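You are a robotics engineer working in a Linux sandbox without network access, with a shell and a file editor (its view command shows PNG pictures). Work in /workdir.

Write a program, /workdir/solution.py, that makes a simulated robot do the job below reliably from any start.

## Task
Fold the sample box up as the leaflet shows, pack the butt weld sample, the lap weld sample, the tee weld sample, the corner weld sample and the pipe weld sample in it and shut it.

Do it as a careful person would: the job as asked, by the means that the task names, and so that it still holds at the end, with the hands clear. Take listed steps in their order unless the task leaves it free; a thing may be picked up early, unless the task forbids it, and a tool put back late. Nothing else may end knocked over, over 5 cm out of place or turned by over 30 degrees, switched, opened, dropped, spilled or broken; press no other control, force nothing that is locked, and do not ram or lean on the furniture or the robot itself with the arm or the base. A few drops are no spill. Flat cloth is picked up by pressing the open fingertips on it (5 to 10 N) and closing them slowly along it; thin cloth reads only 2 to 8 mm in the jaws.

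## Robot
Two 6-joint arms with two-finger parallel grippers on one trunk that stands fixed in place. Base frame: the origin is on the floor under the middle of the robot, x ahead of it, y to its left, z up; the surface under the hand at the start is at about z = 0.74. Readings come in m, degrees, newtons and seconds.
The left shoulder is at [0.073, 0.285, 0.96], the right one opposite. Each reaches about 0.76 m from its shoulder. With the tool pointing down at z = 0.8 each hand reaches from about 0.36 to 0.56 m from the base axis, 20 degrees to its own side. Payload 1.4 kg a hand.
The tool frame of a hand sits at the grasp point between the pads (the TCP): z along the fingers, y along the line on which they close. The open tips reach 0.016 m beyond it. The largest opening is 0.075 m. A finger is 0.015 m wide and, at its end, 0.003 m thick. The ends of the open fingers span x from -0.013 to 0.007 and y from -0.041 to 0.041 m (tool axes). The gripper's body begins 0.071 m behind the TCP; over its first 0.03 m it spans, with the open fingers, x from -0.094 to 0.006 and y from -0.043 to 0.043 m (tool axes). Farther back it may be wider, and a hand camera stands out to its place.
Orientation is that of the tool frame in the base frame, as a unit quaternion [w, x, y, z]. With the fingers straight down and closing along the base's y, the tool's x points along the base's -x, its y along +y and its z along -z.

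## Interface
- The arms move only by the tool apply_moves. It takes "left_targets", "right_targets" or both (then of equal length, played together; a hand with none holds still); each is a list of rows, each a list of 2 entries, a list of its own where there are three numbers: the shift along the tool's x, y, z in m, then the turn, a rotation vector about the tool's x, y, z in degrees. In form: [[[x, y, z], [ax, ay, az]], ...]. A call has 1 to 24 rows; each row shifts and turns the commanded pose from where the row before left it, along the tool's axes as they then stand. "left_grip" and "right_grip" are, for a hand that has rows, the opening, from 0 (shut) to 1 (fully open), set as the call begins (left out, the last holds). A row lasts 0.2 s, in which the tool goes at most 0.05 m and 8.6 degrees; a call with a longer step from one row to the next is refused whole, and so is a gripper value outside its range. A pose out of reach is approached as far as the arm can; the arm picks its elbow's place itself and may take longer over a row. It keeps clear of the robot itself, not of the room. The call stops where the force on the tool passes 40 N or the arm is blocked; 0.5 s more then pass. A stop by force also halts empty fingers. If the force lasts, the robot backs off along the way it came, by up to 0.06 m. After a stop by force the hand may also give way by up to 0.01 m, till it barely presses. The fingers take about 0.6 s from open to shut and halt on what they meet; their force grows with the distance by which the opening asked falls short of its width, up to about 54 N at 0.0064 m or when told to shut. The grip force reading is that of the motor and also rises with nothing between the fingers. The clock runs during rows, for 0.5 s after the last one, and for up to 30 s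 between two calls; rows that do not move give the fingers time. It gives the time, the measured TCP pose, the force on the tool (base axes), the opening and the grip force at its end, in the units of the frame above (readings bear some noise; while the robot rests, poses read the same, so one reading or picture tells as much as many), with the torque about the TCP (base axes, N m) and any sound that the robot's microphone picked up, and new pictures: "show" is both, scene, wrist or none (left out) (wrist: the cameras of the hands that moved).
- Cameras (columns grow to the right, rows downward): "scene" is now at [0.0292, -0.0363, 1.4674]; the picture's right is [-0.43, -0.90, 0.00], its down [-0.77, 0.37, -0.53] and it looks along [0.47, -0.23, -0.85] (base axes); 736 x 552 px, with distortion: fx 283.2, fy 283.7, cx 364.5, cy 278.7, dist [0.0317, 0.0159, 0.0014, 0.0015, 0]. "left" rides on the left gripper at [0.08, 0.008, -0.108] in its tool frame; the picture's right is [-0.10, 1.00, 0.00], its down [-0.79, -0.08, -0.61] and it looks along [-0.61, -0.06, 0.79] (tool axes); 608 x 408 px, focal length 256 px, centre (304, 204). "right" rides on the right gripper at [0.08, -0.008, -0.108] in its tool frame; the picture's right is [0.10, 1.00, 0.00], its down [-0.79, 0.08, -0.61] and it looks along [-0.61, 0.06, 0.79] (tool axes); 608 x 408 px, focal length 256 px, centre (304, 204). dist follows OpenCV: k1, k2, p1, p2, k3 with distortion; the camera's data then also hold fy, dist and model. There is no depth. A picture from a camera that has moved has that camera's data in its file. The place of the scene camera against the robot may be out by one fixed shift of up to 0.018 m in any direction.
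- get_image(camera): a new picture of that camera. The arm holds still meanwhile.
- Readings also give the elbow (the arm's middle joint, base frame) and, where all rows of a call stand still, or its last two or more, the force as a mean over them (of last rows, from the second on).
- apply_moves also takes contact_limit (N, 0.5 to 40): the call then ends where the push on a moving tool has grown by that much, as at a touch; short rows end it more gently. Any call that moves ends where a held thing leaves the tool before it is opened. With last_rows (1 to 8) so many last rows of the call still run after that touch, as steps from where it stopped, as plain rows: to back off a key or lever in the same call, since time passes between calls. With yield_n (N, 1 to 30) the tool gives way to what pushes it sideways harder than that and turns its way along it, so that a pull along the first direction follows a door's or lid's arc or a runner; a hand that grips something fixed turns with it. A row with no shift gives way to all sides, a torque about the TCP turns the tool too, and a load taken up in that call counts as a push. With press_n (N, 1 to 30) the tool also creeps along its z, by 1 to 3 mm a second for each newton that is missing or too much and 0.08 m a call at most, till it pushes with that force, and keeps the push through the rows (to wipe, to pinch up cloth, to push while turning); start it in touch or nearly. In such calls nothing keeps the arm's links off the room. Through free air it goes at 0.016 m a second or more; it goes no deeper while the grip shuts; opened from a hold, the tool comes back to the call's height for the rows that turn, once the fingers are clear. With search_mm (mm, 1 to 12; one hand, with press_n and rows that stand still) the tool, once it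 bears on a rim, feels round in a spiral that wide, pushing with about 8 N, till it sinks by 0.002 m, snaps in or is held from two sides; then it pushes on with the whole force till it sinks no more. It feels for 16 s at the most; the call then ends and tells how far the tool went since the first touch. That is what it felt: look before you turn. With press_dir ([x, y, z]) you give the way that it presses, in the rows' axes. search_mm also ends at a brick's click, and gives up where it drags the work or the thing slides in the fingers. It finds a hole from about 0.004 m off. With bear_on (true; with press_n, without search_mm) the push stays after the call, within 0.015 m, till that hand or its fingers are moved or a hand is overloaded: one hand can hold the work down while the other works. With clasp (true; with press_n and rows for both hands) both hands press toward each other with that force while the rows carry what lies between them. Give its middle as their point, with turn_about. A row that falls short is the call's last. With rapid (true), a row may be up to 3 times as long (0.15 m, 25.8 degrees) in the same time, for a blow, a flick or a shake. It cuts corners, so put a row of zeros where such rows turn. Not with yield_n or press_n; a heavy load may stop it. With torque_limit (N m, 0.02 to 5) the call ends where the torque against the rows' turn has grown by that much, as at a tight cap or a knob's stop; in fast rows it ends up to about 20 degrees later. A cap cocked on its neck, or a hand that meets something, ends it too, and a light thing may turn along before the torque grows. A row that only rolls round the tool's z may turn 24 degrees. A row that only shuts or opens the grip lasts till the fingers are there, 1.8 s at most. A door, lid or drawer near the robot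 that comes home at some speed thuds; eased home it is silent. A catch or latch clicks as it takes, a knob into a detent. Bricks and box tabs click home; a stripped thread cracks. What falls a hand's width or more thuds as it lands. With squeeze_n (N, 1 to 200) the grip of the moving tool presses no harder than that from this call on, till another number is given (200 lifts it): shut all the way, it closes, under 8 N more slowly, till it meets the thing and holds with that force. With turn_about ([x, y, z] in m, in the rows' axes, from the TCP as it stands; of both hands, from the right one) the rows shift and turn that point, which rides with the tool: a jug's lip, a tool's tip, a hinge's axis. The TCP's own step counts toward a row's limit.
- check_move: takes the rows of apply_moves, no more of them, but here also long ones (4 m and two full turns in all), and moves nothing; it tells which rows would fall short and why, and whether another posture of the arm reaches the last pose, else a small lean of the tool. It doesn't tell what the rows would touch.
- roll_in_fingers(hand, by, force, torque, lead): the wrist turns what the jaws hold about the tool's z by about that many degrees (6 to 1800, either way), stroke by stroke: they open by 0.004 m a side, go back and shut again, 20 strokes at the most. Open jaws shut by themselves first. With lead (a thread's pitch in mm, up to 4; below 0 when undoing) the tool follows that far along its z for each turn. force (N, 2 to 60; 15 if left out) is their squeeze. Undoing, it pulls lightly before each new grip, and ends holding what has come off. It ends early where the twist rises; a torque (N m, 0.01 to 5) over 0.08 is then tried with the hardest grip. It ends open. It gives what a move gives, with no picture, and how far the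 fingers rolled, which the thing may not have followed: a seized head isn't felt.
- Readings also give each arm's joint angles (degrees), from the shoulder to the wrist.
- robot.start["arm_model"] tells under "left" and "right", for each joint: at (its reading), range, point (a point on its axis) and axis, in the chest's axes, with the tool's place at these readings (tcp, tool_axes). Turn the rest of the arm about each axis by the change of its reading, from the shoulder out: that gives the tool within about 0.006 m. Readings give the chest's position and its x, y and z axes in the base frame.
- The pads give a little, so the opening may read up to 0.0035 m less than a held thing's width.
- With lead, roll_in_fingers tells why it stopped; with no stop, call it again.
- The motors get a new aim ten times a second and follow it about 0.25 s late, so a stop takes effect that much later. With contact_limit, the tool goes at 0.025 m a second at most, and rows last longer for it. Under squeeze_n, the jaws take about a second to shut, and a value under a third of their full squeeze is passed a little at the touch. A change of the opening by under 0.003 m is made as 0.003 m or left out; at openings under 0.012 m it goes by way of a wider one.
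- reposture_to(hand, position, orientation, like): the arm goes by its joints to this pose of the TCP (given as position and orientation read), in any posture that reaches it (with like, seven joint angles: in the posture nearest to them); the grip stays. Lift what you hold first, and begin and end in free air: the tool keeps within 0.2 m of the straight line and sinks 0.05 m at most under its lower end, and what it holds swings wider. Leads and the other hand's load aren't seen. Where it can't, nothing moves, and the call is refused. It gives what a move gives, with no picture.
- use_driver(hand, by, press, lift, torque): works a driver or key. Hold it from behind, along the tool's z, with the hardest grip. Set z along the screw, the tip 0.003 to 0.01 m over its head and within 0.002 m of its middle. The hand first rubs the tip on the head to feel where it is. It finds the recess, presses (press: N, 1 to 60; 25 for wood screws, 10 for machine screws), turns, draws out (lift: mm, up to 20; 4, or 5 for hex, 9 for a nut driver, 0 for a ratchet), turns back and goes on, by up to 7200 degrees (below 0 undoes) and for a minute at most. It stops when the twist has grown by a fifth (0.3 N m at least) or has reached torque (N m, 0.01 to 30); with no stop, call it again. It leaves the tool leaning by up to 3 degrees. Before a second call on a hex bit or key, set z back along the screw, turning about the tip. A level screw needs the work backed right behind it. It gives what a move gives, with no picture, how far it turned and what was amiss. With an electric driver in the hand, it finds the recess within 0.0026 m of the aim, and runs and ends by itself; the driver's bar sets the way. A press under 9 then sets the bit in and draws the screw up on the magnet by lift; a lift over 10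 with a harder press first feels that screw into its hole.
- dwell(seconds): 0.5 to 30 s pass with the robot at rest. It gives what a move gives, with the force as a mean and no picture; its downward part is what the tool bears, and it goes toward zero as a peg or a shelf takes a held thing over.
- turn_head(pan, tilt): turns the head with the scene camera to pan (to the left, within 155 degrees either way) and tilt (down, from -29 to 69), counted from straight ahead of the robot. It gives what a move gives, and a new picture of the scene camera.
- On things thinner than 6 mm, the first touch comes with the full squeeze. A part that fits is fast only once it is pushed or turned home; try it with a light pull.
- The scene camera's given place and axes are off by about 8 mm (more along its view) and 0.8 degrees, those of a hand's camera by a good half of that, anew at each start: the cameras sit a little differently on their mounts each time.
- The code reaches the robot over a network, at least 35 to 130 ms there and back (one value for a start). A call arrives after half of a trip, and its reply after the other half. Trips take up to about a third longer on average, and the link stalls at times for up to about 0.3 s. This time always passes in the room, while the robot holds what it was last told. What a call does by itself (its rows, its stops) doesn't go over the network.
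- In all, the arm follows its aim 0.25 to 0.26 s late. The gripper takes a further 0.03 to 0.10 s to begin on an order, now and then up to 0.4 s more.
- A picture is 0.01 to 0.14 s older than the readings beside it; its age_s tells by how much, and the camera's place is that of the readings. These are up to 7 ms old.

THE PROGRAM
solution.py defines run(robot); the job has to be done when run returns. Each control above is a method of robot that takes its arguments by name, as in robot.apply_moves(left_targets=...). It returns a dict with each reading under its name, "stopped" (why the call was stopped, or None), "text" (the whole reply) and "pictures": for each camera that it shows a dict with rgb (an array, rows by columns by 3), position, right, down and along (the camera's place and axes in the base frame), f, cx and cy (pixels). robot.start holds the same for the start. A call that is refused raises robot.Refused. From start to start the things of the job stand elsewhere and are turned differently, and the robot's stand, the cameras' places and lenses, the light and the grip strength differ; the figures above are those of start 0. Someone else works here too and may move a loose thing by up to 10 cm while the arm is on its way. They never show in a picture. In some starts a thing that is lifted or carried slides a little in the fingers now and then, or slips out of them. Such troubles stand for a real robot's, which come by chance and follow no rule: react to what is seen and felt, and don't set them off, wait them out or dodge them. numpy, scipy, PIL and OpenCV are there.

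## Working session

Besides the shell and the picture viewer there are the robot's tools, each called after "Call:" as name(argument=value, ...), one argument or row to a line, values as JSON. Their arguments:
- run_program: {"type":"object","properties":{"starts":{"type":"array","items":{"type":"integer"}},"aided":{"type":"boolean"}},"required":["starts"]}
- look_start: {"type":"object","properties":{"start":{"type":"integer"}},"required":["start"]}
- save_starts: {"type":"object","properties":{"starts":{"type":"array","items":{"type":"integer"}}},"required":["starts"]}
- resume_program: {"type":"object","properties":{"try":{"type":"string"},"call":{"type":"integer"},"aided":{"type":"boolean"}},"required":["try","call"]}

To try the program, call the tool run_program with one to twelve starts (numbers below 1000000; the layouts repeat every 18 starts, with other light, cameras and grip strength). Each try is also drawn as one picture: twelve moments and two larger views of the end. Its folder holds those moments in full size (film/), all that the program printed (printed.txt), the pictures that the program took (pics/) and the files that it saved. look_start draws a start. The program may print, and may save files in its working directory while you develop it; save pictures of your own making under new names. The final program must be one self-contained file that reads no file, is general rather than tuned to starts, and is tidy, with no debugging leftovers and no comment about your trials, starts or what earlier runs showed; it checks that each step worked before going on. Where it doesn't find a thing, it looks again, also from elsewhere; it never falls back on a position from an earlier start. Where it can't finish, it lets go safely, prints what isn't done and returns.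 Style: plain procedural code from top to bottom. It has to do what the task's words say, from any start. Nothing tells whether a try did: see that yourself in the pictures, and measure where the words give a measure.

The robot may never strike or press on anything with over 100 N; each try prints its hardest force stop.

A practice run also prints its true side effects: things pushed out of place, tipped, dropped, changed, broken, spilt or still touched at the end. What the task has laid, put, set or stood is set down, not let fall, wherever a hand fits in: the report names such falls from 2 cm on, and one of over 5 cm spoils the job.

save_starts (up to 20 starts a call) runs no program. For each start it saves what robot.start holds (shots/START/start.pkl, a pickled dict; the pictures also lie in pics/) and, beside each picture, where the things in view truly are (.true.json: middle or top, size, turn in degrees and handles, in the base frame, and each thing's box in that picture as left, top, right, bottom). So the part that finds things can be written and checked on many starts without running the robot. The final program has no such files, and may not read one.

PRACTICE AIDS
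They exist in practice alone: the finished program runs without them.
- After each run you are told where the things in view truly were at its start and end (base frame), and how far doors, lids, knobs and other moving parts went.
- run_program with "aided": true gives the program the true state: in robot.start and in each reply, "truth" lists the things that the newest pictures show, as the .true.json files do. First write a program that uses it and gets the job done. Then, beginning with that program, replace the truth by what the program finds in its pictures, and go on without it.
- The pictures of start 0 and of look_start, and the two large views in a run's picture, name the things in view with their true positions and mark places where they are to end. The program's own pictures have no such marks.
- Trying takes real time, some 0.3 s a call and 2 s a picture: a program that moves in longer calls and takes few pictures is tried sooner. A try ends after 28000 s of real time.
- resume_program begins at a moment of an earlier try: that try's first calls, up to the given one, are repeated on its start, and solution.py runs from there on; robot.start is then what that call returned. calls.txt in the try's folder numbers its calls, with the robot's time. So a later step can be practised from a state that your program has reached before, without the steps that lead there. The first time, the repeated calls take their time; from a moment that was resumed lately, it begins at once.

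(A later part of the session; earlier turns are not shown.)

```bash
cd /workdir/src; cat a_base.py b_motion.py c_box.py
```

```text
import re

import numpy as np
import cv2
from scipy.ndimage import gaussian_filter1d, map_coordinates, maximum_filter1d
from scipy.optimize import least_squares
from scipy.spatial.distance import cdist
from scipy.spatial.transform import Rotation as Rot

np.set_printoptions(precision=4, suppress=True, linewidth=200)
HANDS = ("left", "right")
S = {}
UP = np.array([0.0, 0.0, 1.0])
TABLE = 0.74
CARD = 0.0026


def unit(v):
    v = np.asarray(v, float)
    return v / np.linalg.norm(v)


def rot(axis, deg):
    return cv2.Rodrigues(unit(axis) * np.radians(deg))[0]


def sd(deg):
    return np.sin(np.radians(deg))


def cd(deg):
    return np.cos(np.radians(deg))


def axes(z, x):
    z = unit(z)
    x = unit(np.asarray(x, float) - z * np.dot(x, z))
    return np.column_stack([x, np.cross(z, x), z])


def solve(residuals, x, spread, tolerance):
    """Least squares from x, with a pull toward zero by this spread. Gives the best x and the spread that is left."""
    fit = least_squares(lambda y: np.r_[residuals(x + y * spread), x / spread + y], np.zeros(len(x)), ftol=tolerance)
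    return x + fit.x * spread, spread * np.sqrt(np.diag(np.linalg.inv(fit.jac.T @ fit.jac)))


def read_pose(r, hand):
    w, x, y, z = r[hand + "_orientation"]
    return np.array(r[hand + "_position"], float), Rot.from_quat([x, y, z, w]).as_matrix()


def joints_for(hand, p, R):
    """Joint angles (base, shoulder, elbow, pitch, yaw, roll) for a pose."""
    w = np.asarray(p) - 0.1663 * R[:, 2] - 0.044 * R[:, 0] - [0.06, 0.3 if hand == "left" else -0.3, 0.96]
    a = np.arctan2(w[1], w[0])
    M = rot(UP, -np.degrees(a)) @ R
    yaw = np.arcsin(np.clip(M[1, 2], -1, 1))
    pitch = np.arctan2(-M[2, 2], M[0, 2])
    if pitch < -np.pi / 2:
        pitch += 2 * np.pi
    N = (rot([0, 1, 0], np.degrees(pitch)) @ rot(UP, np.degrees(yaw))).T @ M
    roll = np.arctan2(N[1, 0], -N[2, 0])
    r = np.hypot(w[0], w[1]) - 0.02 - 0.074 * np.cos(pitch)
    h = w[2] + 0.074 * np.sin(pitch)
    l1, l2 = 0.264, np.hypot(0.245, 0.06)
    c = (r * r + h * h - l1 * l1 - l2 * l2) / (2 * l1 * l2)
    bend = np.arccos(np.clip(c, -1, 1))
    shoulder = np.arctan2(r, h) - np.arctan2(l2 * np.sin(bend), l1 + l2 * np.cos(bend))
    elbow = bend + np.arctan2(0.06, 0.245)
    return np.degrees([a, shoulder, elbow, pitch - shoulder - elbow + np.pi / 2, yaw, roll])


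RANGE = np.array([[-140, -87.5, 20, -87.5, -87.5, -117.5], [140, 117.5, 174.5, 87.5, 87.5, 117.5]])


def margin(hand, p, R):
    """How far the nearest joint stays from its end."""
    q = joints_for(hand, p, R)
    return min((q - RANGE[0]).min(), (RANGE[1] - q).min())


def ray(cam, px):
    px = np.asarray(px, float).reshape(-1, 2)
    K = np.array([[cam["f"], 0, cam["cx"]], [0, cam.get("fy", cam["f"]), cam["cy"]], [0, 0, 1.0]])
    n = cv2.undistortPoints(px.reshape(-1, 1, 2), K, np.asarray(cam.get("dist", np.zeros(5)), float)).reshape(-1, 2)
    return n[:, :1] * cam["right"] + n[:, 1:] * cam["down"] + cam["along"]


def on_plane(cam, px, z):
    d = ray(cam, px)
    return cam["position"] + d * ((z - cam["position"][2]) / d[:, 2:])


def project(cam, pts):
    q = (np.asarray(pts, float).reshape(-1, 3) - cam["position"]) @ np.column_stack([cam["right"], cam["down"], cam["along"]])
    z = np.maximum(q[:, 2], 1e-3)
    x, y = q[:, 0] / z, q[:, 1] / z
    if "dist" in cam:
        k1, k2, p1, p2, k3 = cam["dist"]
        r2 = x * x + y * y
        g = 1 + r2 * (k1 + r2 * (k2 + r2 * k3))
        x, y = x * g + 2 * p1 * x * y + p2 * (r2 + 2 * x * x), y * g + p1 * (r2 + 2 * y * y) + 2 * p2 * x * y
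    return np.column_stack([cam["cx"] + cam["f"] * x, cam["cy"] + cam.get("fy", cam["f"]) * y])


def chain(hand, q):
    """Pose of the TCP and the 6 x 6 Jacobian (per radian) at these joint angles."""
    p, R = np.array([0.06, 0.3 if hand == "left" else -0.3, 0.96]), np.eye(3)
    steps = [([0, 0, 0], UP, q[0]), ([0.02, 0, 0], [0, 1, 0], q[1]), ([0, 0, 0.264], [0, 1, 0], q[2] - 90),
             ([0.245, 0, 0.06], [0, 1, 0], q[3]), ([0.074, 0, 0], UP, q[4]), ([0, 0, 0], [1, 0, 0], q[5])]
    joints = []
    for shift, axis, angle in steps:
        p = p + R @ shift
        joints.append((p, R @ axis))
        R = R @ rot(axis, angle)
    p = p + R @ [0.1663, 0, -0.044]
    origins, spins = np.array(joints).transpose(1, 0, 2)
    J = np.hstack([np.cross(spins, p - origins), spins]).T
    return p, R @ np.array([[0, 0, 1.0], [0, 1, 0], [-1, 0, 0]]), J


# An arm's errors: joint offsets (deg), sag (deg per N m), shift (m), camera shift (m), camera turn (deg).
ARM_USUAL = np.r_[0, -0.8, 1.0, 0, 0, 0, 0, 0.5, 0, 0.95, 1.35, 0, np.zeros(9)]
ARM_SPREAD = np.r_[0.7, 0.7, 0.7, 3, 3, 2, 0.01, 0.15, 0.15, 0.5, 0.5, 0.01, 0.008, 0.005, 0.004, [0.004] * 3, [0.4] * 3]


def joint_errors(hand, q, errors):
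    _, R, J = chain(hand, q)
    weight = -7.0 * UP
    load = J.T @ np.r_[weight, np.cross(R @ [-0.035, 0, -0.1], weight)] - [0, 2.4, 1.9, 0, 0, 0]
    return errors[:6] + errors[6:12] * load


def true_pose(hand, reply=None, errors=None):
    errors = S["errors"][hand] if errors is None else errors
    q = joints_for(hand, *read_pose(reply or S["last"], hand))
    p, R, _ = chain(hand, q + joint_errors(hand, q, errors))
    return p + errors[12:15], R


def joints_to_read(hand, p, R):
    """What the joints read when the tool truly is at p, R."""
    q = joints_for(hand, p - S["errors"][hand][12:15], R)
    return q - joint_errors(hand, q, S["errors"][hand])


def camera_on(hand, picture, p, R, errors):
    side = 1 if hand == "left" else -1
    look = axes([-0.609, -0.06 * side, 0.791], [-0.098 * side, 0.995, 0])
    look = R @ cv2.Rodrigues(np.radians(errors[18:21]))[0] @ look
    place = p + R @ (np.array([0.08, 0.008 * side, -0.108]) + errors[15:18])
    return dict(picture, position=place, right=look[:, 0], down=look[:, 1], along=look[:, 2])


def hand_camera(hand, reply, errors=None):
    errors = S["errors"][hand] if errors is None else errors
    return camera_on(hand, reply["pictures"][hand], *true_pose(hand, reply, errors), errors)


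STIFFNESS = np.array([1.4, 1.4, 1.4, 0.19, 0.19, 0.19])
STICTION = np.array([0.38, 1.08, 0.8, 0.6, 0.6, 0.58])
TIP = np.array([0.0, 0.0, 0.016])
NO_FORCE = np.zeros(6)


def begin(robot):
    S["robot"] = robot
    S["last"] = robot.start
    S["errors"] = {hand: ARM_USUAL for hand in HANDS}
    S["opening"] = {hand: 0.075 for hand in HANDS}
    S.update(angles={}, clicks=0, samples=[], packed=[], scene_fix=(np.eye(3), np.zeros(3)), wood=False, plate=False)
    for key in ("cmd", "aim", "lead", "balance", "bias"):
        S[key] = {}
    for hand in HANDS:
        resync(hand)


def resync(hand):
    p, R = read_pose(S["last"], hand)
    S["cmd"][hand] = (p, R)
    S["aim"][hand] = (*true_pose(hand), NO_FORCE)
    S["balance"][hand] = joints_for(hand, p, R)
    S["lead"][hand] = np.zeros(6)
    S["bias"][hand] = np.zeros(6)


def anchor(hand):
    """In free air, make sure that the robot's commanded pose is the one noted here."""
    p, R = S["cmd"][hand]
    S["last"] = S["robot"].reposture_to(hand=hand, position=p.tolist(), orientation=np.roll(Rot.from_matrix(R).as_quat(), 1).tolist())


def full(pose):
    return np.asarray(pose[0], float), pose[1], np.asarray(pose[2], float) if len(pose) > 2 else NO_FORCE


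def between(a, b, n):
    a, b = full(a), full(b)
    turn = Rot.from_matrix(a[1].T @ b[1]).as_rotvec()
    return [(a[0] + (b[0] - a[0]) * s, a[1] @ Rot.from_rotvec(turn * s).as_matrix(), a[2] + (b[2] - a[2]) * s)
            for s in np.arange(1, n + 1) / n]


def rows_needed(a, b, step, turn):
    angle = np.degrees(Rot.from_matrix(a[1].T @ b[1]).magnitude())
    return max(1, int(np.ceil(max(np.linalg.norm(b[0] - a[0]) / step, angle / turn))))


def body_overlap(p, R, opening):
    """How far the hand has to move ahead to keep clear of the robot's own platform."""
    half = max(opening / 2 + 0.026, 0.047)
    corners = [[x, y * side, z] for side in (-1, 1) for x, y, z in (
        (0.006, opening / 2 + 0.026, -0.055), (-0.094, opening / 2 + 0.026, -0.055), (0.006, half, -0.075), (-0.094, half, -0.075),
        (0.006, 0.047, -0.095), (-0.094, 0.047, -0.095), (0.098, 0.024, -0.092), (0.006, opening / 2, 0.016))]
    x, _, z = (p + np.array(corners) @ R.T).T
    return max(0, np.where(z < 0.875, 0.15 + np.sqrt(np.maximum(0.015 ** 2 - np.maximum(z - 0.86, 0) ** 2, 0)) - x, 0).max())


def command_for(hand, p, R, force):
    """The pose to command so that the soft, sticky joints bring the tool to p, R, pushing with force at its tip."""
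    q = joints_to_read(hand, p, R)
    J = chain(hand, q)[2]
    balance = q + J.T @ force / STIFFNESS + S["bias"][hand]
    S["lead"][hand] = np.clip(S["lead"][hand] + (balance - S["balance"][hand]) / 0.12, -1, 1)
    S["balance"][hand] = balance
    p, R, _ = chain(hand, np.clip(balance + STICTION * S["lead"][hand], *RANGE))
    return p + [body_overlap(p, R, S["opening"][hand]), 0, 0], R


def send(poses, grips, extra):
    """Command these poses, one per row, in one call."""
    args = dict(extra, **{hand + "_grip": float(grip) for hand, grip in grips.items()})
    for hand, track in poses.items():
        args[hand + "_targets"] = [[(R0.T @ (p - p0)).tolist(), np.degrees(Rot.from_matrix(R0.T @ R).as_rotvec()).tolist()]
                                   for (p0, R0, *_), (p, R, _) in zip([S["cmd"][hand]] + track, track)]
    S["last"] = r = S["robot"].apply_moves(**args)
    S["clicks"] += r.get("heard", "").count("click")
    for hand, track in poses.items():
        S["cmd"][hand] = read_pose(r, hand) if r["stopped"] or "out of reach" in r["text"] else track[-1][:2]
    return r


def in_rows(poses):
    """The poses, with more in between where a step is too long for a row."""
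    rows, now = {hand: [] for hand in poses}, dict(S["cmd"])
    for step in zip(*poses.values()):
        to = dict(zip(poses, step))
        n = max(rows_needed(now[hand], to[hand], 0.048, 8.4) for hand in poses)
        for hand in poses:
            rows[hand] += between(now[hand], to[hand], n)
        now.update(to)
    return rows


def is_passing(reply, hands):
    """Whether a call was stopped by a mere jolt: a touch that left no force, or a change of the grip."""
    load = max(np.linalg.norm(reply[hand + "_wrist_force"]) for hand in hands)
    return "left the tool" in reply["stopped"] or "passed its limit" in reply["stopped"] and load < 10


def play(tracks, grips={}, rest=2, show="none", **extra):
    """Play lists of aims, one per row, for one or both hands."""
    poses, jolts = {}, 0
    for hand, track in tracks.items():
        S["opening"][hand] = max(S["last"][hand + "_width"], 0.075 * grips.get(hand, 0))
        poses[hand] = [command_for(hand, *aim) for aim in track]
        poses[hand] += poses[hand][-1:] * rest
        S["aim"][hand] = track[-1]
    while poses[hand]:
        poses, done = in_rows(poses), 24
        r = send({h: track[:24] for h, track in poses.items()}, grips, dict(extra, show=show if len(poses[hand]) <= 24 else "none"))
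        if r["stopped"] and jolts < 2 and is_passing(r, tracks):
            jolts, done = jolts + 1, min(int((re.findall(r"row (\d+)", r["stopped"]) or [24])[0]), len(poses[hand])) - 1
        elif r["stopped"] or "out of reach" in r["text"]:
            for h in tracks:
                resync(h)
            raise RuntimeError(r["stopped"] or "a pose was out of reach")
        poses = {h: track[done:] for h, track in poses.items()}
    return r


def go(left=None, right=None, grips={}, step=0.035, turn=7.0, **extra):
    goals = {h: [g] if isinstance(g, tuple) else g for h, g in (("left", left), ("right", right)) if g is not None}
    tracks = {h: [] for h in goals}
    now = {h: S["aim"][h] for h in goals}
    for k in range(max(len(g) for g in goals.values())):
        to = {h: full(g[min(k, len(g) - 1)]) for h, g in goals.items()}
        n = max(max(rows_needed(now[h], to[h], step, turn), int(np.linalg.norm(to[h][2][:3] - now[h][2][:3]) / 3)) for h in goals)
        for h in goals:
            tracks[h] += between(now[h], to[h], n)
        now = to
    return play(tracks, grips, **extra)


def shut(hand, aim, squeeze):
    """Close the fingers while going to an aim, and wait till they bear. Gives the opening."""
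    go(**{hand: aim}, grips={hand: 0}, squeeze_n=squeeze, rest=4)
    for _ in range(3):
        if S["last"][hand + "_finger_force"] < min(0.6 * squeeze, 25):
            go(**{hand: aim}, grips={hand: 0}, rest=1)
    return S["last"][hand + "_width"]


DOWN = axes([0, 0, -1], [-1, 0, 0])
PARK = {"left": (np.array([0.27, 0.36, 0.95]), DOWN), "right": (np.array([0.27, -0.33, 0.95]), DOWN)}


# The blank's panels in mm: parent, a point on the crease, the way out from it, and the outline.
# u runs away from the robot, v from the lid to the front wall; the base's middle is the origin.
def oblong(u, v0, v1):
    return [(-u, v0), (u, v0), (u, v1), (-u, v1)]


PANELS = {
    "base": (None, (0, 0), (0, 1), oblong(91.4, -74, 74)),
    "front wall": ("base", (0, 74), (0, 1), oblong(92.2, 74, 127.1)),
    "wall top": ("front wall", (0, 127.1), (0, 1), oblong(88, 127.1, 134)),
    "inner wall": ("wall top", (0, 134), (0, 1), oblong(88, 134, 185.5)),
    "back wall": ("base", (0, -74), (0, -1), oblong(92.2, -127.1, -74)),
    "lid": ("back wall", (0, -127.1), (0, -1), oblong(87, -265.1, -127.1)),
    "flap": ("lid", (0, -265.1), (0, -1), [(-83, -265.1), (-70, -309.3), (70, -309.3), (83, -265.1)])}
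for name, m in (("far", 1), ("near", -1)):
    PANELS[name + " side"] = ("base", (91.4 * m, 0), (m, 0), [(91.4 * m, -70.6), (144.8 * m, -70.6), (144.8 * m, 70.6), (91.4 * m, 70.6)])
    PANELS[name + " wing"] = ("lid", (87 * m, -212), (m, 0), [(u * m, v) for u, v in (
        (87, -134), (104, -142), (118, -158), (131.3, -184), (131.3, -243), (87, -260))])
    for end, n in (("front", 1), ("back", -1)):
        PANELS[f"{name} {end} ear"] = (name + " side", (118 * m, 70.6 * n), (0, n), [(u * m, v * n) for u, v in (
            (94.6, 70.6), (142.8, 70.6), (142.8, 111), (132, 129.4), (94.6, 129.4))])


def crease(name):
    """A point on the panel's crease and the way out from it, on the flat blank."""
    return np.r_[np.array(PANELS[name][1]) / 1000, CARD / 2], np.r_[PANELS[name][2], 0.0]


def folded(name, angles):
    """Turn and shift that take points of the flat blank to where this panel stands at these crease angles."""
    if name == "base":
        return np.eye(3), np.zeros(3)
    R, t = folded(PANELS[name][0], angles)
    point, out = crease(name)
    turn = rot(np.cross(out, UP), angles.get(name, 0))
    return R @ turn, t + R @ (point - turn @ point)


def outline(name, angles):
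    R, t = folded(name, angles)
    flat = np.array(PANELS[name][3]) / 1000
    return np.column_stack([flat, np.full(len(flat), CARD / 2)]) @ R.T + t


def at(tip, z, x, force=(0, 0, 0), point=TIP):
    """An aim for the tool from the place of its tip, its axes and its push, all in the box's frame."""
    origin, B = S["frame"]
    R, F = B @ axes(z, x), B @ np.asarray(force, float)
    return origin + B @ np.asarray(tip, float) - R @ point, R, np.r_[F, np.cross(R @ point, F)]


def frame_of(place):
    """Origin and axes of the box's frame from its x, y and yaw."""
    return np.array([place[0], place[1], TABLE]), rot(UP, place[2])


def place_of(frame):
    return np.array([frame[0][0], frame[0][1], np.degrees(np.arctan2(frame[1][1, 0], frame[1][0, 0]))])
```

```bash
cd /workdir/src; cat d_see.py e_calibrate.py f_samples.py
```

```text
# The cut edges of each panel on the flat blank (mm), with the card to their left.
CUTS = {
    "front wall": [[(92.2, 76), (92.2, 126)], [(-92.2, 126), (-92.2, 76)]],
    "back wall": [[(92.2, -126), (92.2, -76)], [(-92.2, -76), (-92.2, -126)]],
    "inner wall": [[(88, 137), (88, 181)], [(-88, 181), (-88, 137)], [(30, 183), (-30, 183)], [(65, 185.2), (36, 185.2)], [(-36, 185.2), (-65, 185.2)]],
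    "flap": [[(-82, -269), (-70, -309.3), (70, -309.3), (82, -269)]]}
for name, (parent, point, out, corners) in PANELS.items():
    if name.startswith(("far", "near")):
        line = corners[1:3] if "side" in name else corners + corners[:1] if "ear" in name[4:] else corners
        line = line[1:] if "ear" in name[4:] else line
        CUTS[name] = [line if cv2.contourArea(np.float32(corners), True) > 0 else line[::-1]]
SLOTS = [[(35, 66.4), (66, 66.4)], [(-35, 66.4), (-66, 66.4)]]
CUT, FOLD, SLOT, RIM, BAND = range(5)


def list_marks():
    """Points every 6 mm along all cuts, creases and slots: their panel, place, way across the line, and kind."""
    lines = [(name, line, CUT) for name in CUTS for line in CUTS[name]] + [("base", line, SLOT) for line in SLOTS]
    for name, (parent, point, out, corners) in PANELS.items():
        if parent:
            lines.append((name, [c for c in corners if abs(np.dot(np.subtract(c, point), out)) < 0.1], FOLD))
    marks = []
    for name, line, kind in lines:
        line = np.column_stack([np.array(line) / 1000, np.full(len(line), CARD / 2)])
        for a, b in zip(line, line[1:]):
            n = max(1, int(np.linalg.norm(b - a) / 0.006))
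            marks += [(list(PANELS).index(name), a + (b - a) * s, np.cross(unit(b - a), UP), kind) for s in (np.arange(n) + 0.5) / n]
    return [np.array(column) for column in zip(*marks)]


MARK_PANEL, MARK_POINT, MARK_ACROSS, MARK_KIND = list_marks()
PARENT = np.array([list(PANELS).index(parent or "base") for parent, *_ in PANELS.values()])


def stance(frame, angles):
    """Turn and shift of every panel in the base frame."""
    R, t = (np.array(column) for column in zip(*(folded(name, angles) for name in PANELS)))
    return frame[1] @ R, frame[0] + t @ frame[1].T


def placed(panels, panel, points):
    return np.einsum("nij,nj->ni", panels[0][panel], points) + panels[1][panel]


def marks_in_view(eye, frame, angles):
    """The marks that no panel hides from the eye: panel, place on the flat blank, way along, look, and width (m)."""
    R, t = panels = stance(frame, angles)
    P = placed(panels, MARK_PANEL, MARK_POINT)
    sight = eye - P
    e = sight / np.linalg.norm(sight, axis=1)[:, None]
    across, face, parent_face = np.einsum("nij,nj->ni", R[MARK_PANEL], MARK_ACROSS), R[MARK_PANEL, :, 2], R[PARENT[MARK_PANEL], :, 2]
    inner, facing = (face * e).sum(1), (across * e).sum(1)
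    bend = np.array([angles.get(name, 0) for name in PANELS])[MARK_PANEL]
    look = np.select([(MARK_KIND == CUT) & (facing < 0.2), (MARK_KIND == FOLD) & (abs(bend) < 25)], [RIM, BAND], MARK_KIND)
    seen = np.where((look == BAND) | (look == SLOT), inner > 0.25, True)
    seen &= (look != BAND) | ~np.isin(MARK_PANEL, [list(PANELS).index(n) for n in ("wall top", "inner wall")])
    for k, (_, _, _, corners) in enumerate(PANELS.values()):
        start, way = (P - t[k]) @ R[k], sight @ R[k]
        s = (CARD / 2 - start[:, 2]) / np.where(abs(way[:, 2]) < 1e-9, 1e-9, way[:, 2])
        hit, corners = 1000 * (start + s[:, None] * way)[:, None, :2], np.array(corners, float)
        sides = np.roll(corners, -1, 0) - corners
        turns = sides[:, 0] * (hit - corners)[..., 1] - sides[:, 1] * (hit - corners)[..., 0]
        seen &= ~(((turns > 0).all(1) | (turns < 0).all(1)) & (s > 0.004) & (s < 1))
    lift = np.where(look == CUT, 0, np.sign(inner))[:, None] * face + (look == FOLD)[:, None] * np.sign((parent_face * e).sum(1))[:, None] * parent_face
    points = MARK_POINT + np.einsum("nji,nj->ni", R[MARK_PANEL], lift) * CARD / 2
    width = np.choose(look, [CARD * facing, 0, 0.003 * abs(inner), 0, 0.005 * np.sqrt(1 - np.minimum(facing ** 2, 1))])
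    return MARK_PANEL[seen], points[seen], np.cross(UP, MARK_ACROSS)[seen], look[seen], width[seen]


def prepare(picture):
    """Add the picture's log brightness, its tint (0 for grey, 0.42 for card, 0.53 for wood) and a mask of all other things."""
    if "log" not in picture:
        rgb = cv2.GaussianBlur(picture["rgb"].astype(np.float32), (0, 0), 0.8) + 4
        tint = np.log(rgb[..., 0] / rgb[..., 2])
        tint -= np.median(tint[tint < 0.33])
        other = cv2.morphologyEx(((tint < 0.22) | (tint > 0.9)).astype(np.uint8), cv2.MORPH_OPEN, np.ones((7, 7)))
        picture.update(log=np.log(picture["rgb"].astype(np.float32).mean(2) + 8), tint=tint, hidden=cv2.dilate(other, np.ones((5, 5))).astype(np.float32))
    return picture


def likeness(look, slope, curve):
    """How much a slope and a curvature of the log brightness resemble a mark of this look; below zero where they don't."""
    dark, edge = np.maximum(curve, 0), abs(slope)
    return np.select([look == CUT, look == SLOT, look == BAND, look == RIM],
                     [2 * np.tanh(dark / 0.1) - 0.5, 2 * np.tanh(dark / 0.1) - 0.5, np.tanh(curve / 0.02) - 0.2, np.tanh((edge / 0.03) ** 2) - 0.3],
                     0.5 * np.tanh((edge / 0.03) ** 2) - 0.2)


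def scan_marks(cam, frame, angles, reach, only=None):
    """Rate the picture across each visible mark, up to reach (m) to either side."""
    panel, points, along, look, width = marks_in_view(cam["position"], frame, angles)
    panels = stance(frame, angles)
    P = placed(panels, panel, points)
    depth = (P - cam["position"]) @ cam["along"]
    pixels = project(cam, P)
    tangent = project(cam, placed(panels, panel, points + 0.0016 * along)) - pixels
    outward = project(cam, placed(panels, panel, points + 0.0016 * np.cross(along, UP))) - pixels
    length, scale = np.linalg.norm(tangent, axis=1), cam["f"] / np.maximum(depth, 0.01)
    keep = (depth > 0.05) & (pixels > 0).all(1) & (pixels < cam["log"].shape[::-1]).all(1) & (length > 0.0005 * scale)
    if only is not None:
        keep &= np.isin(panel, [list(PANELS).index(name) for name in only])
    panel, points, look, width, pixels, tangent, outward, length, scale = (a[keep] for a in (panel, points, look, width, pixels, tangent, outward, length, scale))
    normals = tangent[:, ::-1] * [1, -1] / length[:, None]
    normals *= np.where((normals * outward).sum(1) < 0, -1, 1)[:, None]
    step = np.maximum(0.4, 0.25 * width * scale)
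    n = int(min(np.max(reach * scale / step, initial=0), 120)) + 8
    grid = pixels[:, None, None] + (normals * step[:, None])[:, None, None] * np.arange(-n, n + 1)[:, None, None] + tangent[:, None, None] * np.arange(-2, 3)[:, None]
    light, tint = (map_coordinates(cam[key], [grid[..., 1], grid[..., 0]], order=1, mode="nearest").mean(2) for key in ("log", "tint"))
    hidden = map_coordinates(cam["hidden"], [grid[..., 2, 1], grid[..., 2, 0]], order=0, cval=1)
    rating = likeness(look[:, None], 2 * gaussian_filter1d(light, 2, axis=1, order=1), 4 * gaussian_filter1d(light - light[:, n:n + 1], 2, axis=1, order=2))
    rating += 0.7 * (look == RIM)[:, None] * np.tanh(np.maximum(gaussian_filter1d(tint, 2, axis=1, order=1), 0) ** 2 / 0.009 ** 2)
    rating[gaussian_filter1d(hidden, 2, axis=1) > 0.1] = 0
    return dict(panel=panel, points=points, look=look, pixels=pixels, normals=normals, step=step, scale=scale, rating=rating,
                offsets=np.arange(-n, n + 1) * step[:, None], clear=hidden[:, n] == 0)


def best_matches(scan, reach):
    """For each mark the best place within about reach (m): panel, point, pixel, the pixel's normal and a weight."""
    rating, window = scan["rating"], np.maximum(reach * scan["scale"], 1.2)[:, None]
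    best = (rating * np.exp(-0.5 * (scan["offsets"] / window) ** 2) * (abs(scan["offsets"]) < 1.5 * window)).argmax(1).clip(1, rating.shape[1] - 2)
    rows = np.arange(len(best))
    before, peak, after = (rating[rows, best + k] for k in (-1, 0, 1))
    offset = scan["offsets"][rows, best] + scan["step"] * np.clip(0.5 * (before - after) / np.minimum(before - 2 * peak + after, -1e-6), -1, 1)
    good = (peak > 0.15) & scan["clear"]
    return [a[good] for a in (scan["panel"], scan["points"], scan["pixels"] + scan["normals"] * offset[:, None], scan["normals"], peak)]


def misses(cam, panels, match):
    return ((project(cam, placed(panels, match[0], match[1])) - match[2]) * match[3]).sum(1)


def softened(cam, panels, match, scale=1):
    miss = misses(cam, panels, match) / scale
    return np.sqrt(match[4]) * np.sign(miss) * np.sqrt(np.log1p(miss ** 2))


def nudged(frame, x):
    """The frame shifted by x[:3] (m) and turned by x[3:6] (deg)."""
    return frame[0] + x[:3], cv2.Rodrigues(np.radians(x[3:6]))[0] @ frame[1]


def slide_to_fit(cam, frame, angles, shift, turn, only=None):
    """Try all shifts and turns on the table up to these, and give the frame that suits the picture best."""
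    scan = scan_marks(cam, frame, angles, 1.4 * shift + 0.002 * turn, only)
    P = placed(stance(frame, angles), scan["panel"], scan["points"])
    moves = [[0.001, 0, 0], [0, 0.001, 0], np.cross(UP, P - frame[0]) * np.radians(1)]
    rates = np.array([((project(cam, P + move) - scan["pixels"]) * scan["normals"]).sum(1) / scan["step"] for move in moves], np.float32)
    rating = gaussian_filter1d(maximum_filter1d(scan["rating"], 5, axis=1), 1.5, axis=1)
    rating = np.pad(rating, [(0, 0), (1, 1)]).astype(np.float32)
    shifts, turns = np.arange(-1000 * shift, 1000 * shift + 0.1, 1.5), np.arange(-turn, turn + 0.1, 1)
    trials = np.stack(np.meshgrid(shifts, shifts, turns), -1).reshape(-1, 3).astype(np.float32)
    scores = np.concatenate([rating[np.arange(len(P)), np.clip(np.rint(part @ rates).astype(int) + rating.shape[1] // 2, 0, rating.shape[1] - 1)].sum(1)
                             for part in np.array_split(trials, 20)])
    x, y, yaw = trials[np.argmax(scores - 3 * ((trials / [1000 * shift, 1000 * shift, turn]) ** 2).sum(1))]
    return nudged(frame, np.array([x / 1000, y / 1000, 0, 0, 0, yaw]))


def carried_by(name):
    """The panel and all that hang on it."""
    return [name] + [n for child in PANELS if PANELS[child][0] == name for n in carried_by(child)]


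def swing_to_fit(cam, frame, angles, options):
    """The angles, changed by that one of these options which suits the picture best."""
    def score(trial):
        scan = scan_marks(cam, frame, trial, 0.003)
        near = np.exp(-0.5 * (scan["offsets"] / np.maximum(0.0025 * scan["scale"], 1.2)[:, None]) ** 2)
        return ((scan["rating"] + 0.5) * near - 0.5).max(1, initial=-0.5)[scan["clear"]].sum() if len(near) else 0
    return max(({**angles, **option} for option in options), key=score)


def span(name, low, high):
    return [{name: bend} for bend in np.arange(low, high + 0.1, 2.5)]


def refine(cam, frame, angles, spread, free, reaches):
    """Fit the frame and the free angles to the marks. Gives both, the spread of all that was fitted, and the last match."""
    spread = np.r_[spread, np.full(len(free), 6.0)]
    x = np.zeros(len(spread))

    def state(x):
        return nudged(frame, x), {**angles, **{name: angles.get(name, 0) + d for name, d in zip(free, x[6:])}}

    for reach in reaches:
        match = best_matches(scan_marks(cam, *state(x), 1.5 * reach), reach)
        x, doubt = solve(lambda y: softened(cam, stance(*state(y)), match, max(1, 300 * reach)), x, spread, 1e-3)
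    return *state(x), doubt, match


def agreement(cam, frame, angles, only=None):
    """The sum of the ratings right on the marks, and their mean."""
    scan = scan_marks(cam, frame, angles, 0.002, only)
    rating = np.where(abs(scan["offsets"]) <= np.maximum(0.001 * scan["scale"], 0.9)[:, None], scan["rating"], -1).max(1, initial=-1)[scan["clear"]]
    return rating.sum(), rating.sum() / (len(rating) + 5)


CELL, CORNER, CELLS = 0.003, np.array([-0.15, -0.9]), (400, 540)


def from_above(cam, image, z=TABLE):
    """The image laid out on a level plane: rows along x, columns along y."""
    cells = CORNER + CELL * np.indices(CELLS).reshape(2, -1).T
    pixels = project(cam, np.column_stack([cells, np.full(len(cells), z)])).reshape(*CELLS, 2).astype(np.float32)
    return cv2.remap(image, pixels, None, cv2.INTER_LINEAR)


def silhouette(eye, frame, angles):
    """What the box hides of the table from the eye, as a square of cells about the box's origin."""
    mask = np.zeros((241, 241), np.float32)
    for name in PANELS:
        P = frame[0] + outline(name, angles) @ frame[1].T
        P = eye + (P - eye) * (eye[2] - TABLE) / (eye[2] - P[:, 2:])
        cv2.fillPoly(mask, [np.int32(16 * (120 + (P - frame[0])[:, 1::-1] / CELL))], 1, shift=4)
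    return mask


def search_table(cam, angles):
    """The frame at which the box's dull silhouette stands out best from the wood."""
    tint, seen = from_above(cam, cam["tint"]), (from_above(cam, 1 - cam["hidden"]) > 0.99).astype(np.float32)
    local = cv2.GaussianBlur(tint * seen, (0, 0), 8) / (cv2.GaussianBlur(seen, (0, 0), 8) + 1e-3)
    contrast = np.clip(tint - local, -0.05, 0.05) * seen
    found = []
    for yaw in np.arange(-75, 76, 2.5):
        mask = silhouette(cam["position"], frame_of((0.33, 0.1, yaw)), angles)
        score = cv2.matchTemplate(contrast, cv2.GaussianBlur(mask, (0, 0), 5) - cv2.GaussianBlur(mask, (0, 0), 1), cv2.TM_CCORR)
        cell = np.unravel_index(score.argmax(), score.shape)
        found.append((score.max(), *(CORNER + CELL * (np.array(cell) + 120)), yaw))
    return frame_of(max(found)[1:])


# Poses from which each hand views the flat blank: the tip (mm from the blank's middle), the fingers' lean and the camera's side.
SURVEY = {
    "left": [((0, 40, 190), (0, 0), (-1, 0)), ((0, 130, 100), (0, 0), (-1, 0)), ((0, 0, 100), (0, 0), (-1, 0)),
             ((-30, -50, 100), (0, -0.3), (-1, 0)), ((100, 0, 60), (0.1, 0), (0, 1)), ((100, 0, 60), (0.6, 0), (0, 1)),
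             ((-60, 0, 60), (0, 0), (0, 1)), ((-70, 0, 60), (-0.5, -0.4), (0, 1)), ((0, 50, 60), (0, -0.6), (0, 1)),
             ((0, 50, 60), (0, -0.6), (-1, 0)), ((50, 100, 60), (0, 0), (-1, -0.6)), ((50, 0, 60), (0.6, 0), (-1, 0))],
    "right": [((0, -130, 190), (0, 0), (-1, 0)), ((0, -250, 100), (0, 0), (-1, 0)), ((0, -150, 100), (0, 0), (-1, 0)),
              ((-20, -50, 100), (0, 0.3), (-1, 0)), ((80, -200, 70), (0, 0), (0, -1)), ((100, -200, 70), (0.6, 0), (0, -1)),
              ((-50, -200, 70), (0, 0), (0, -1)), ((-50, -200, 70), (-0.3, 0.4), (0, -1)), ((0, -100, 70), (0, 0.6), (0, -1)),
              ((0, -60, 70), (0, 0.6), (-1, 0)), ((20, -220, 70), (0, 0), (-1, 0.2)), ((50, -200, 70), (0.6, 0), (-1, 0))]}


def match_blank(cam, first):
    """The marks of the flat blank in a picture whose camera's place is known only roughly, or None."""
    frame = search_table(cam, {}) if first else slide_to_fit(cam, S["frame"], {}, 0.018, 4)
    frame, _, _, match = refine(cam, frame, {}, [0.02, 0.02, 0.015, 4, 4, 4], [], (0.012, 0.008)[:2 * first] + (0.006, 0.004, 0.003, 0.002, 0.0015))
    strength, mean = agreement(cam, frame, {})
    return match if strength > 50 and mean > 0.4 else None


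def fingertip_pixels(hand, replies):
    """The open fingertips in the tool's frame, and where they show in the median of these pictures."""
    light = np.median([np.exp(r["pictures"][hand]["log"]) for r in replies], axis=0).astype(np.float32)
    cam = camera_on(hand, replies[0]["pictures"][hand], np.zeros(3), np.eye(3), ARM_USUAL)
    width = np.mean([r[hand + "_width"] for r in replies])
    tips = np.array([[0.005, side * (width / 2 + 0.0015), 0.016] for side in (-1, 1)])
    pixels = []
    for x, y in project(cam, tips).round().astype(int):
        patch = cv2.resize(light[y - 22:y + 32, x - 22:x + 22], None, fx=4, fy=4, interpolation=cv2.INTER_CUBIC)
        patch = cv2.GaussianBlur(patch, (0, 0), 2)
        labels = cv2.connectedComponents((patch < (np.median(patch[:20]) + np.percentile(patch[-30:], 15)) / 2).astype(np.uint8))[1]
        finger = labels == np.bincount(labels[-1][labels[-1] > 0], minlength=2).argmax()
        top = np.argmax(finger.sum(1) >= 8)
        pixels.append([x - 22.4 + np.nonzero(finger[top + 4:top + 16])[1].mean() / 4, y - 22.5 + top / 4])
    return tips, np.array(pixels)


def fit_arms(views, tips, guess):
    """Fit the errors of the arms that have views, and the blank's place, which the scene camera put at guess."""
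    spread = np.r_[0.01, 0.01, 0.6, np.tile(ARM_SPREAD, len(views))]

    def residuals(x):
        panels, parts = stance(frame_of(guess + x[:3]), {}), []
        for hand, errors in zip(views, ARM_USUAL + x[3:].reshape(-1, 21)):
            parts += [0.2 * softened(hand_camera(hand, r, errors), panels, match) for r, match in views[hand]]
            if hand in tips:
                cam = camera_on(hand, views[hand][0][0]["pictures"][hand], np.zeros(3), np.eye(3), errors)
                parts.append((project(cam, tips[hand][0]) - tips[hand][1]).ravel() / 0.5)
        return np.concatenate(parts)

    x = np.concatenate([place_of(S["frame"]) - guess] + [S["errors"][hand] - ARM_USUAL for hand in views])
    x = solve(residuals, x, spread, 1e-5)[0]
    S["errors"].update(zip(views, ARM_USUAL + x[3:].reshape(-1, 21)))
    S["frame"] = frame_of(guess + x[:3])


def scene_camera(reply=None):
    """A picture of the scene camera, with its place corrected."""
    cam, (R, t) = prepare((reply or S["robot"].get_image(camera="scene"))["pictures"]["scene"]), S["scene_fix"]
    return dict(cam, position=R @ cam["position"] + t, **{key: R @ cam[key] for key in ("right", "down", "along")})


def box_in_scene(cam, loose=1.0):
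    """The box's frame as the scene camera sees it, or None; loose scales how far the camera's height and tilt may be out."""
    frame = slide_to_fit(cam, search_table(cam, S["angles"]), S["angles"], 0.009, 2)
    frame = refine(cam, frame, S["angles"], [0.02, 0.02, 0.012 * loose, 0.8 * loose, 0.8 * loose, 2], [], (0.005, 0.003, 0.002))[0]
    return frame if agreement(cam, frame, S["angles"])[1] > 0.3 else None


def survey(hand, guess):
    """View the flat blank from many postures, fitting the arm's errors on the way. Gives the replies that showed it well."""
    views, S["frame"] = [], frame_of(guess)
    for tip, lean, side in SURVEY[hand]:
        R = axes([*lean, -1], [*side, 0])
        aim = np.array([0.32, min(guess[1], 0.16), TABLE]) + np.array(tip) / 1000 - R @ TIP, R
        r = go(**{hand: aim}, grips={hand: 1}, show="wrist", rest=3)
        prepare(r["pictures"][hand])
        match = match_blank(hand_camera(hand, r), not views)
        if match is not None:
            views.append((r, match))
            fit_arms({hand: views}, {}, guess)
    go(**{hand: [(aim[0] + 0.08 * UP, DOWN), PARK[hand]]})
    if len(views) < 8:
        raise RuntimeError("the blank was not seen well enough")
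    return [(r, best_matches(scan_marks(hand_camera(hand, r), S["frame"], {}, 0.003), 0.0015)) for r, _ in views]


def calibrate():
    """Use the flat blank as a gauge for both arms and all three cameras."""
    before = box_in_scene(scene_camera())
    if before is None:
        raise RuntimeError("the blank was not found")
    views = {hand: survey(hand, place_of(before)) for hand in HANDS}
    after = box_in_scene(scene_camera())
    if after is None or (abs(place_of(after) - place_of(before)) > [0.004, 0.004, 1]).any():
        raise RuntimeError("the blank moved while it was measured")
    fit_arms(views, {hand: fingertip_pixels(hand, [r for r, _ in views[hand]]) for hand in HANDS}, place_of(after))
    turn = S["frame"][1] @ after[1].T
    S["scene_fix"] = turn, S["frame"][0] - turn @ after[0]


def block(along, across, up):
    """Corners (m) of a block's foot and of its top."""
    ring = [(along[0], across[0]), (along[1], across[0]), (along[1], across[1]), (along[0], across[1])]
    return np.array([[(x, y, z) for x, y in ring] for z in up]) / 1000


def drum(radius, up):
    return np.array([[(radius * cd(a), radius * sd(a), z) for a in range(0, 360, 20)] for z in up]) / 1000


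# Each sample as upright parts from the bottom up (x along its length), and the turn after which it looks the same.
SAMPLES = {
    "butt": ([block((-25, 25), (-14, 14), (0, 14)), block((-2.5, 2.5), (-11, 11), (15, 15))], 180),
    "lap": ([block((-24, 24), (-18, 18), (0, 7)), block((-6, 24), (-18, 18), (7, 15))], 360),
    "tee": ([block((-25, 25), (-18, 18), (0, 4)), block((-25, 25), (-2, 2), (4, 24))], 180),
    "corner": ([block((-25, 25), (-14, 14), (0, 4)), block((-25, 25), (10, 14), (4, 24))], 360),
    "pipe": ([drum(17, (0, 24)), drum(13, (24, 24))], 1)}
PLATE = 0.01


def steel_in(cam, span):
    """From 1 where the picture is dark and grey like a sample to -1 elsewhere; span is a sample's length in pixels."""
    red = cv2.GaussianBlur(cam["rgb"][..., 0].astype(np.float32), (0, 0), 0.7)
    shade = red / (cv2.morphologyEx(red, cv2.MORPH_CLOSE, np.ones((int(1.4 * span) | 1,) * 2)) + 1)
    grey = np.maximum((0.27 - cam["tint"]) / 0.08, (0.38 - shade) / 0.1)
    steel = np.clip(np.minimum((0.77 - shade) / 0.1, grey), -1, 1)
    disc = cv2.getStructuringElement(cv2.MORPH_ELLIPSE, (max(3, int(span / 8) | 1),) * 2)
    return cv2.morphologyEx(cv2.morphologyEx(steel, cv2.MORPH_CLOSE, disc), cv2.MORPH_OPEN, disc)


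def fit_sample(cam, near, reach):
    """The sample whose outline and edges best suit the picture within reach (m) of a place: its kind, foot, yaw and the fit's quality."""
    foot = np.array([near[0], near[1], TABLE + PLATE / 2])
    scale = cam["f"] / ((foot - cam["position"]) @ cam["along"])
    half, slack = int(0.05 * scale), int(reach * scale) + 1
    middle = project(cam, foot + 0.01 * UP)[0].round()
    steel, light, tint = (cv2.getRectSubPix(image, (2 * (half + slack) + 1,) * 2, tuple(middle)) for image in (steel_in(cam, 0.05 * scale), cam["log"], cam["tint"]))
    edges = np.tanh(np.linalg.norm(np.gradient(cv2.GaussianBlur(light, (0, 0), 0.8)) + np.gradient(0.5 * tint), axis=0) / 0.06)
    window = np.dstack([steel, cv2.GaussianBlur(edges, (0, 0), 0.8)]).astype(np.float32)
    rim = cv2.getStructuringElement(cv2.MORPH_ELLIPSE, (2 * max(2, round(0.005 * scale)) + 1,) * 2)

    def trial(kind, yaw):
        faces = np.zeros((2 * half + 1,) * 2, np.uint8)
        for k, part in enumerate(SAMPLES[kind][0]):
            pixels = np.int32(16 * (project(cam, foot + part @ rot(UP, yaw).T) - middle + half))
            cv2.fillConvexPoly(faces, cv2.convexHull(pixels), 2 * k + 1, shift=4)
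            cv2.fillConvexPoly(faces, pixels[len(pixels) // 2:], 2 * k + 2, shift=4)
        body, lines = faces > 0, faces > cv2.erode(faces, np.ones((3, 3)))
        ring = (cv2.dilate(faces, rim) > 0) & ~body
        plain = (body | ring) & ~lines
        template = np.dstack([0.35 * (body / body.sum() - ring / ring.sum()), lines / lines.sum() - plain / plain.sum()])
        _, quality, _, corner = cv2.minMaxLoc(cv2.matchTemplate(window, template.astype(np.float32), cv2.TM_CCORR))
        return quality, kind, yaw, corner

    quality, kind, yaw, corner = max(trial(kind, yaw) for kind in SAMPLES for yaw in range(0, SAMPLES[kind][1], 6))
    pixel = project(cam, foot + 0.01 * UP)[0] + corner - slack
    around = project(cam, on_plane(cam, pixel, foot[2] + 0.01) + [[0.034 * cd(a), 0.034 * sd(a), -0.008] for a in range(0, 360, 10)])
    rise = PLATE * np.clip(2 * np.mean(map_coordinates(cam["tint"], around.T[::-1], order=0, mode="nearest") < 0.22) - 0.3, 0, 1)
    return dict(kind=kind, foot=on_plane(cam, pixel, TABLE + rise + 0.01)[0] - 0.01 * UP, yaw=yaw, quality=quality)


def spot_samples(cam):
    """All samples that stand out in this picture of the hand's camera."""
    steel = from_above(cam, steel_in(cam, 0.05 * cam["f"] / (cam["position"][2] - TABLE)) + 1, TABLE + 0.015)
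    blobs = cv2.GaussianBlur(steel, (0, 0), 3) - cv2.GaussianBlur(steel, (0, 0), 10)
    peaks = np.argwhere((blobs > 0.55) & (blobs == cv2.dilate(blobs, np.ones((15, 15)))))
    found = []
    for x, y in CORNER + CELL * peaks:
        column, row = project(cam, [x, y, TABLE + 0.015])[0]
        in_clear = 12 < column < 596 and 10 < row < (165 if 90 < column < 520 else 300)
        if in_clear and 0.17 < x < 0.9 and y > S["table_edge"]:
            found.append(fit_sample(cam, (x, y), 0.02))
    return [sample for sample in found if sample["quality"] > 0.42 and sample["foot"][1] > S["table_edge"]]


def map_ground(cam):
    """Note where this picture shows wood or card and where the light plate, and how far the table reaches to the right."""
    warm = (cam["tint"] > 0.33) & (cam["tint"] < 0.8)
    light = (cam["tint"] < 0.2) & (cam["rgb"][..., 0] > 0.65 * np.median(cam["rgb"][..., 0][warm]))
    S["wood"] |= from_above(cam, warm.astype(np.uint8)) > 0
    S["plate"] |= from_above(cam, light.astype(np.uint8), TABLE + PLATE) > 0
    band = S["wood"][round((0.2 - CORNER[0]) / CELL):round((0.7 - CORNER[0]) / CELL)]
    S["table_edge"] = CORNER[1] + CELL * np.argmax(band.sum(0) > 25)


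def leaning(tip, heading, tilt, back=0):
    """An aim with the jaws closing level, the fingers leaning toward heading and their lowest corner at tip."""
    ahead = np.array([cd(heading), sd(heading), 0])
    R = axes(ahead * sd(tilt) - UP * cd(tilt), -ahead)
    return np.asarray(tip) - R @ (TIP + [0.005, 0, back]), R


def sweep_for_samples(heading):
    """Look over the table with the right hand's camera, going outward along heading. Gives the samples, the clearest first."""
    cams = []
    for reach, height, tilt in ((0.22, 0.98, 0), (0.32, 0.96, 7), (0.44, 0.94, 16), (0.54, 0.93, 28)):
        tip = [0.06 + max(reach * cd(heading), 0.2), -0.3 + reach * sd(heading), height]
        r = go(right=leaning(tip, heading, tilt), grips={"right": 1}, show="wrist", rest=3)
        prepare(r["pictures"]["right"])
        cams.append(hand_camera("right", r))
        map_ground(cams[-1])
    found = []
    for sample in sorted((sample for cam in cams for sample in spot_samples(cam)), key=lambda sample: -sample["quality"]):
        if all(apart(sample["foot"], other["foot"]) > 0.035 for other in found):
            found.append(sample)
    return found


def apart(a, b):
    return np.hypot(a[0] - b[0], a[1] - b[1])
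```

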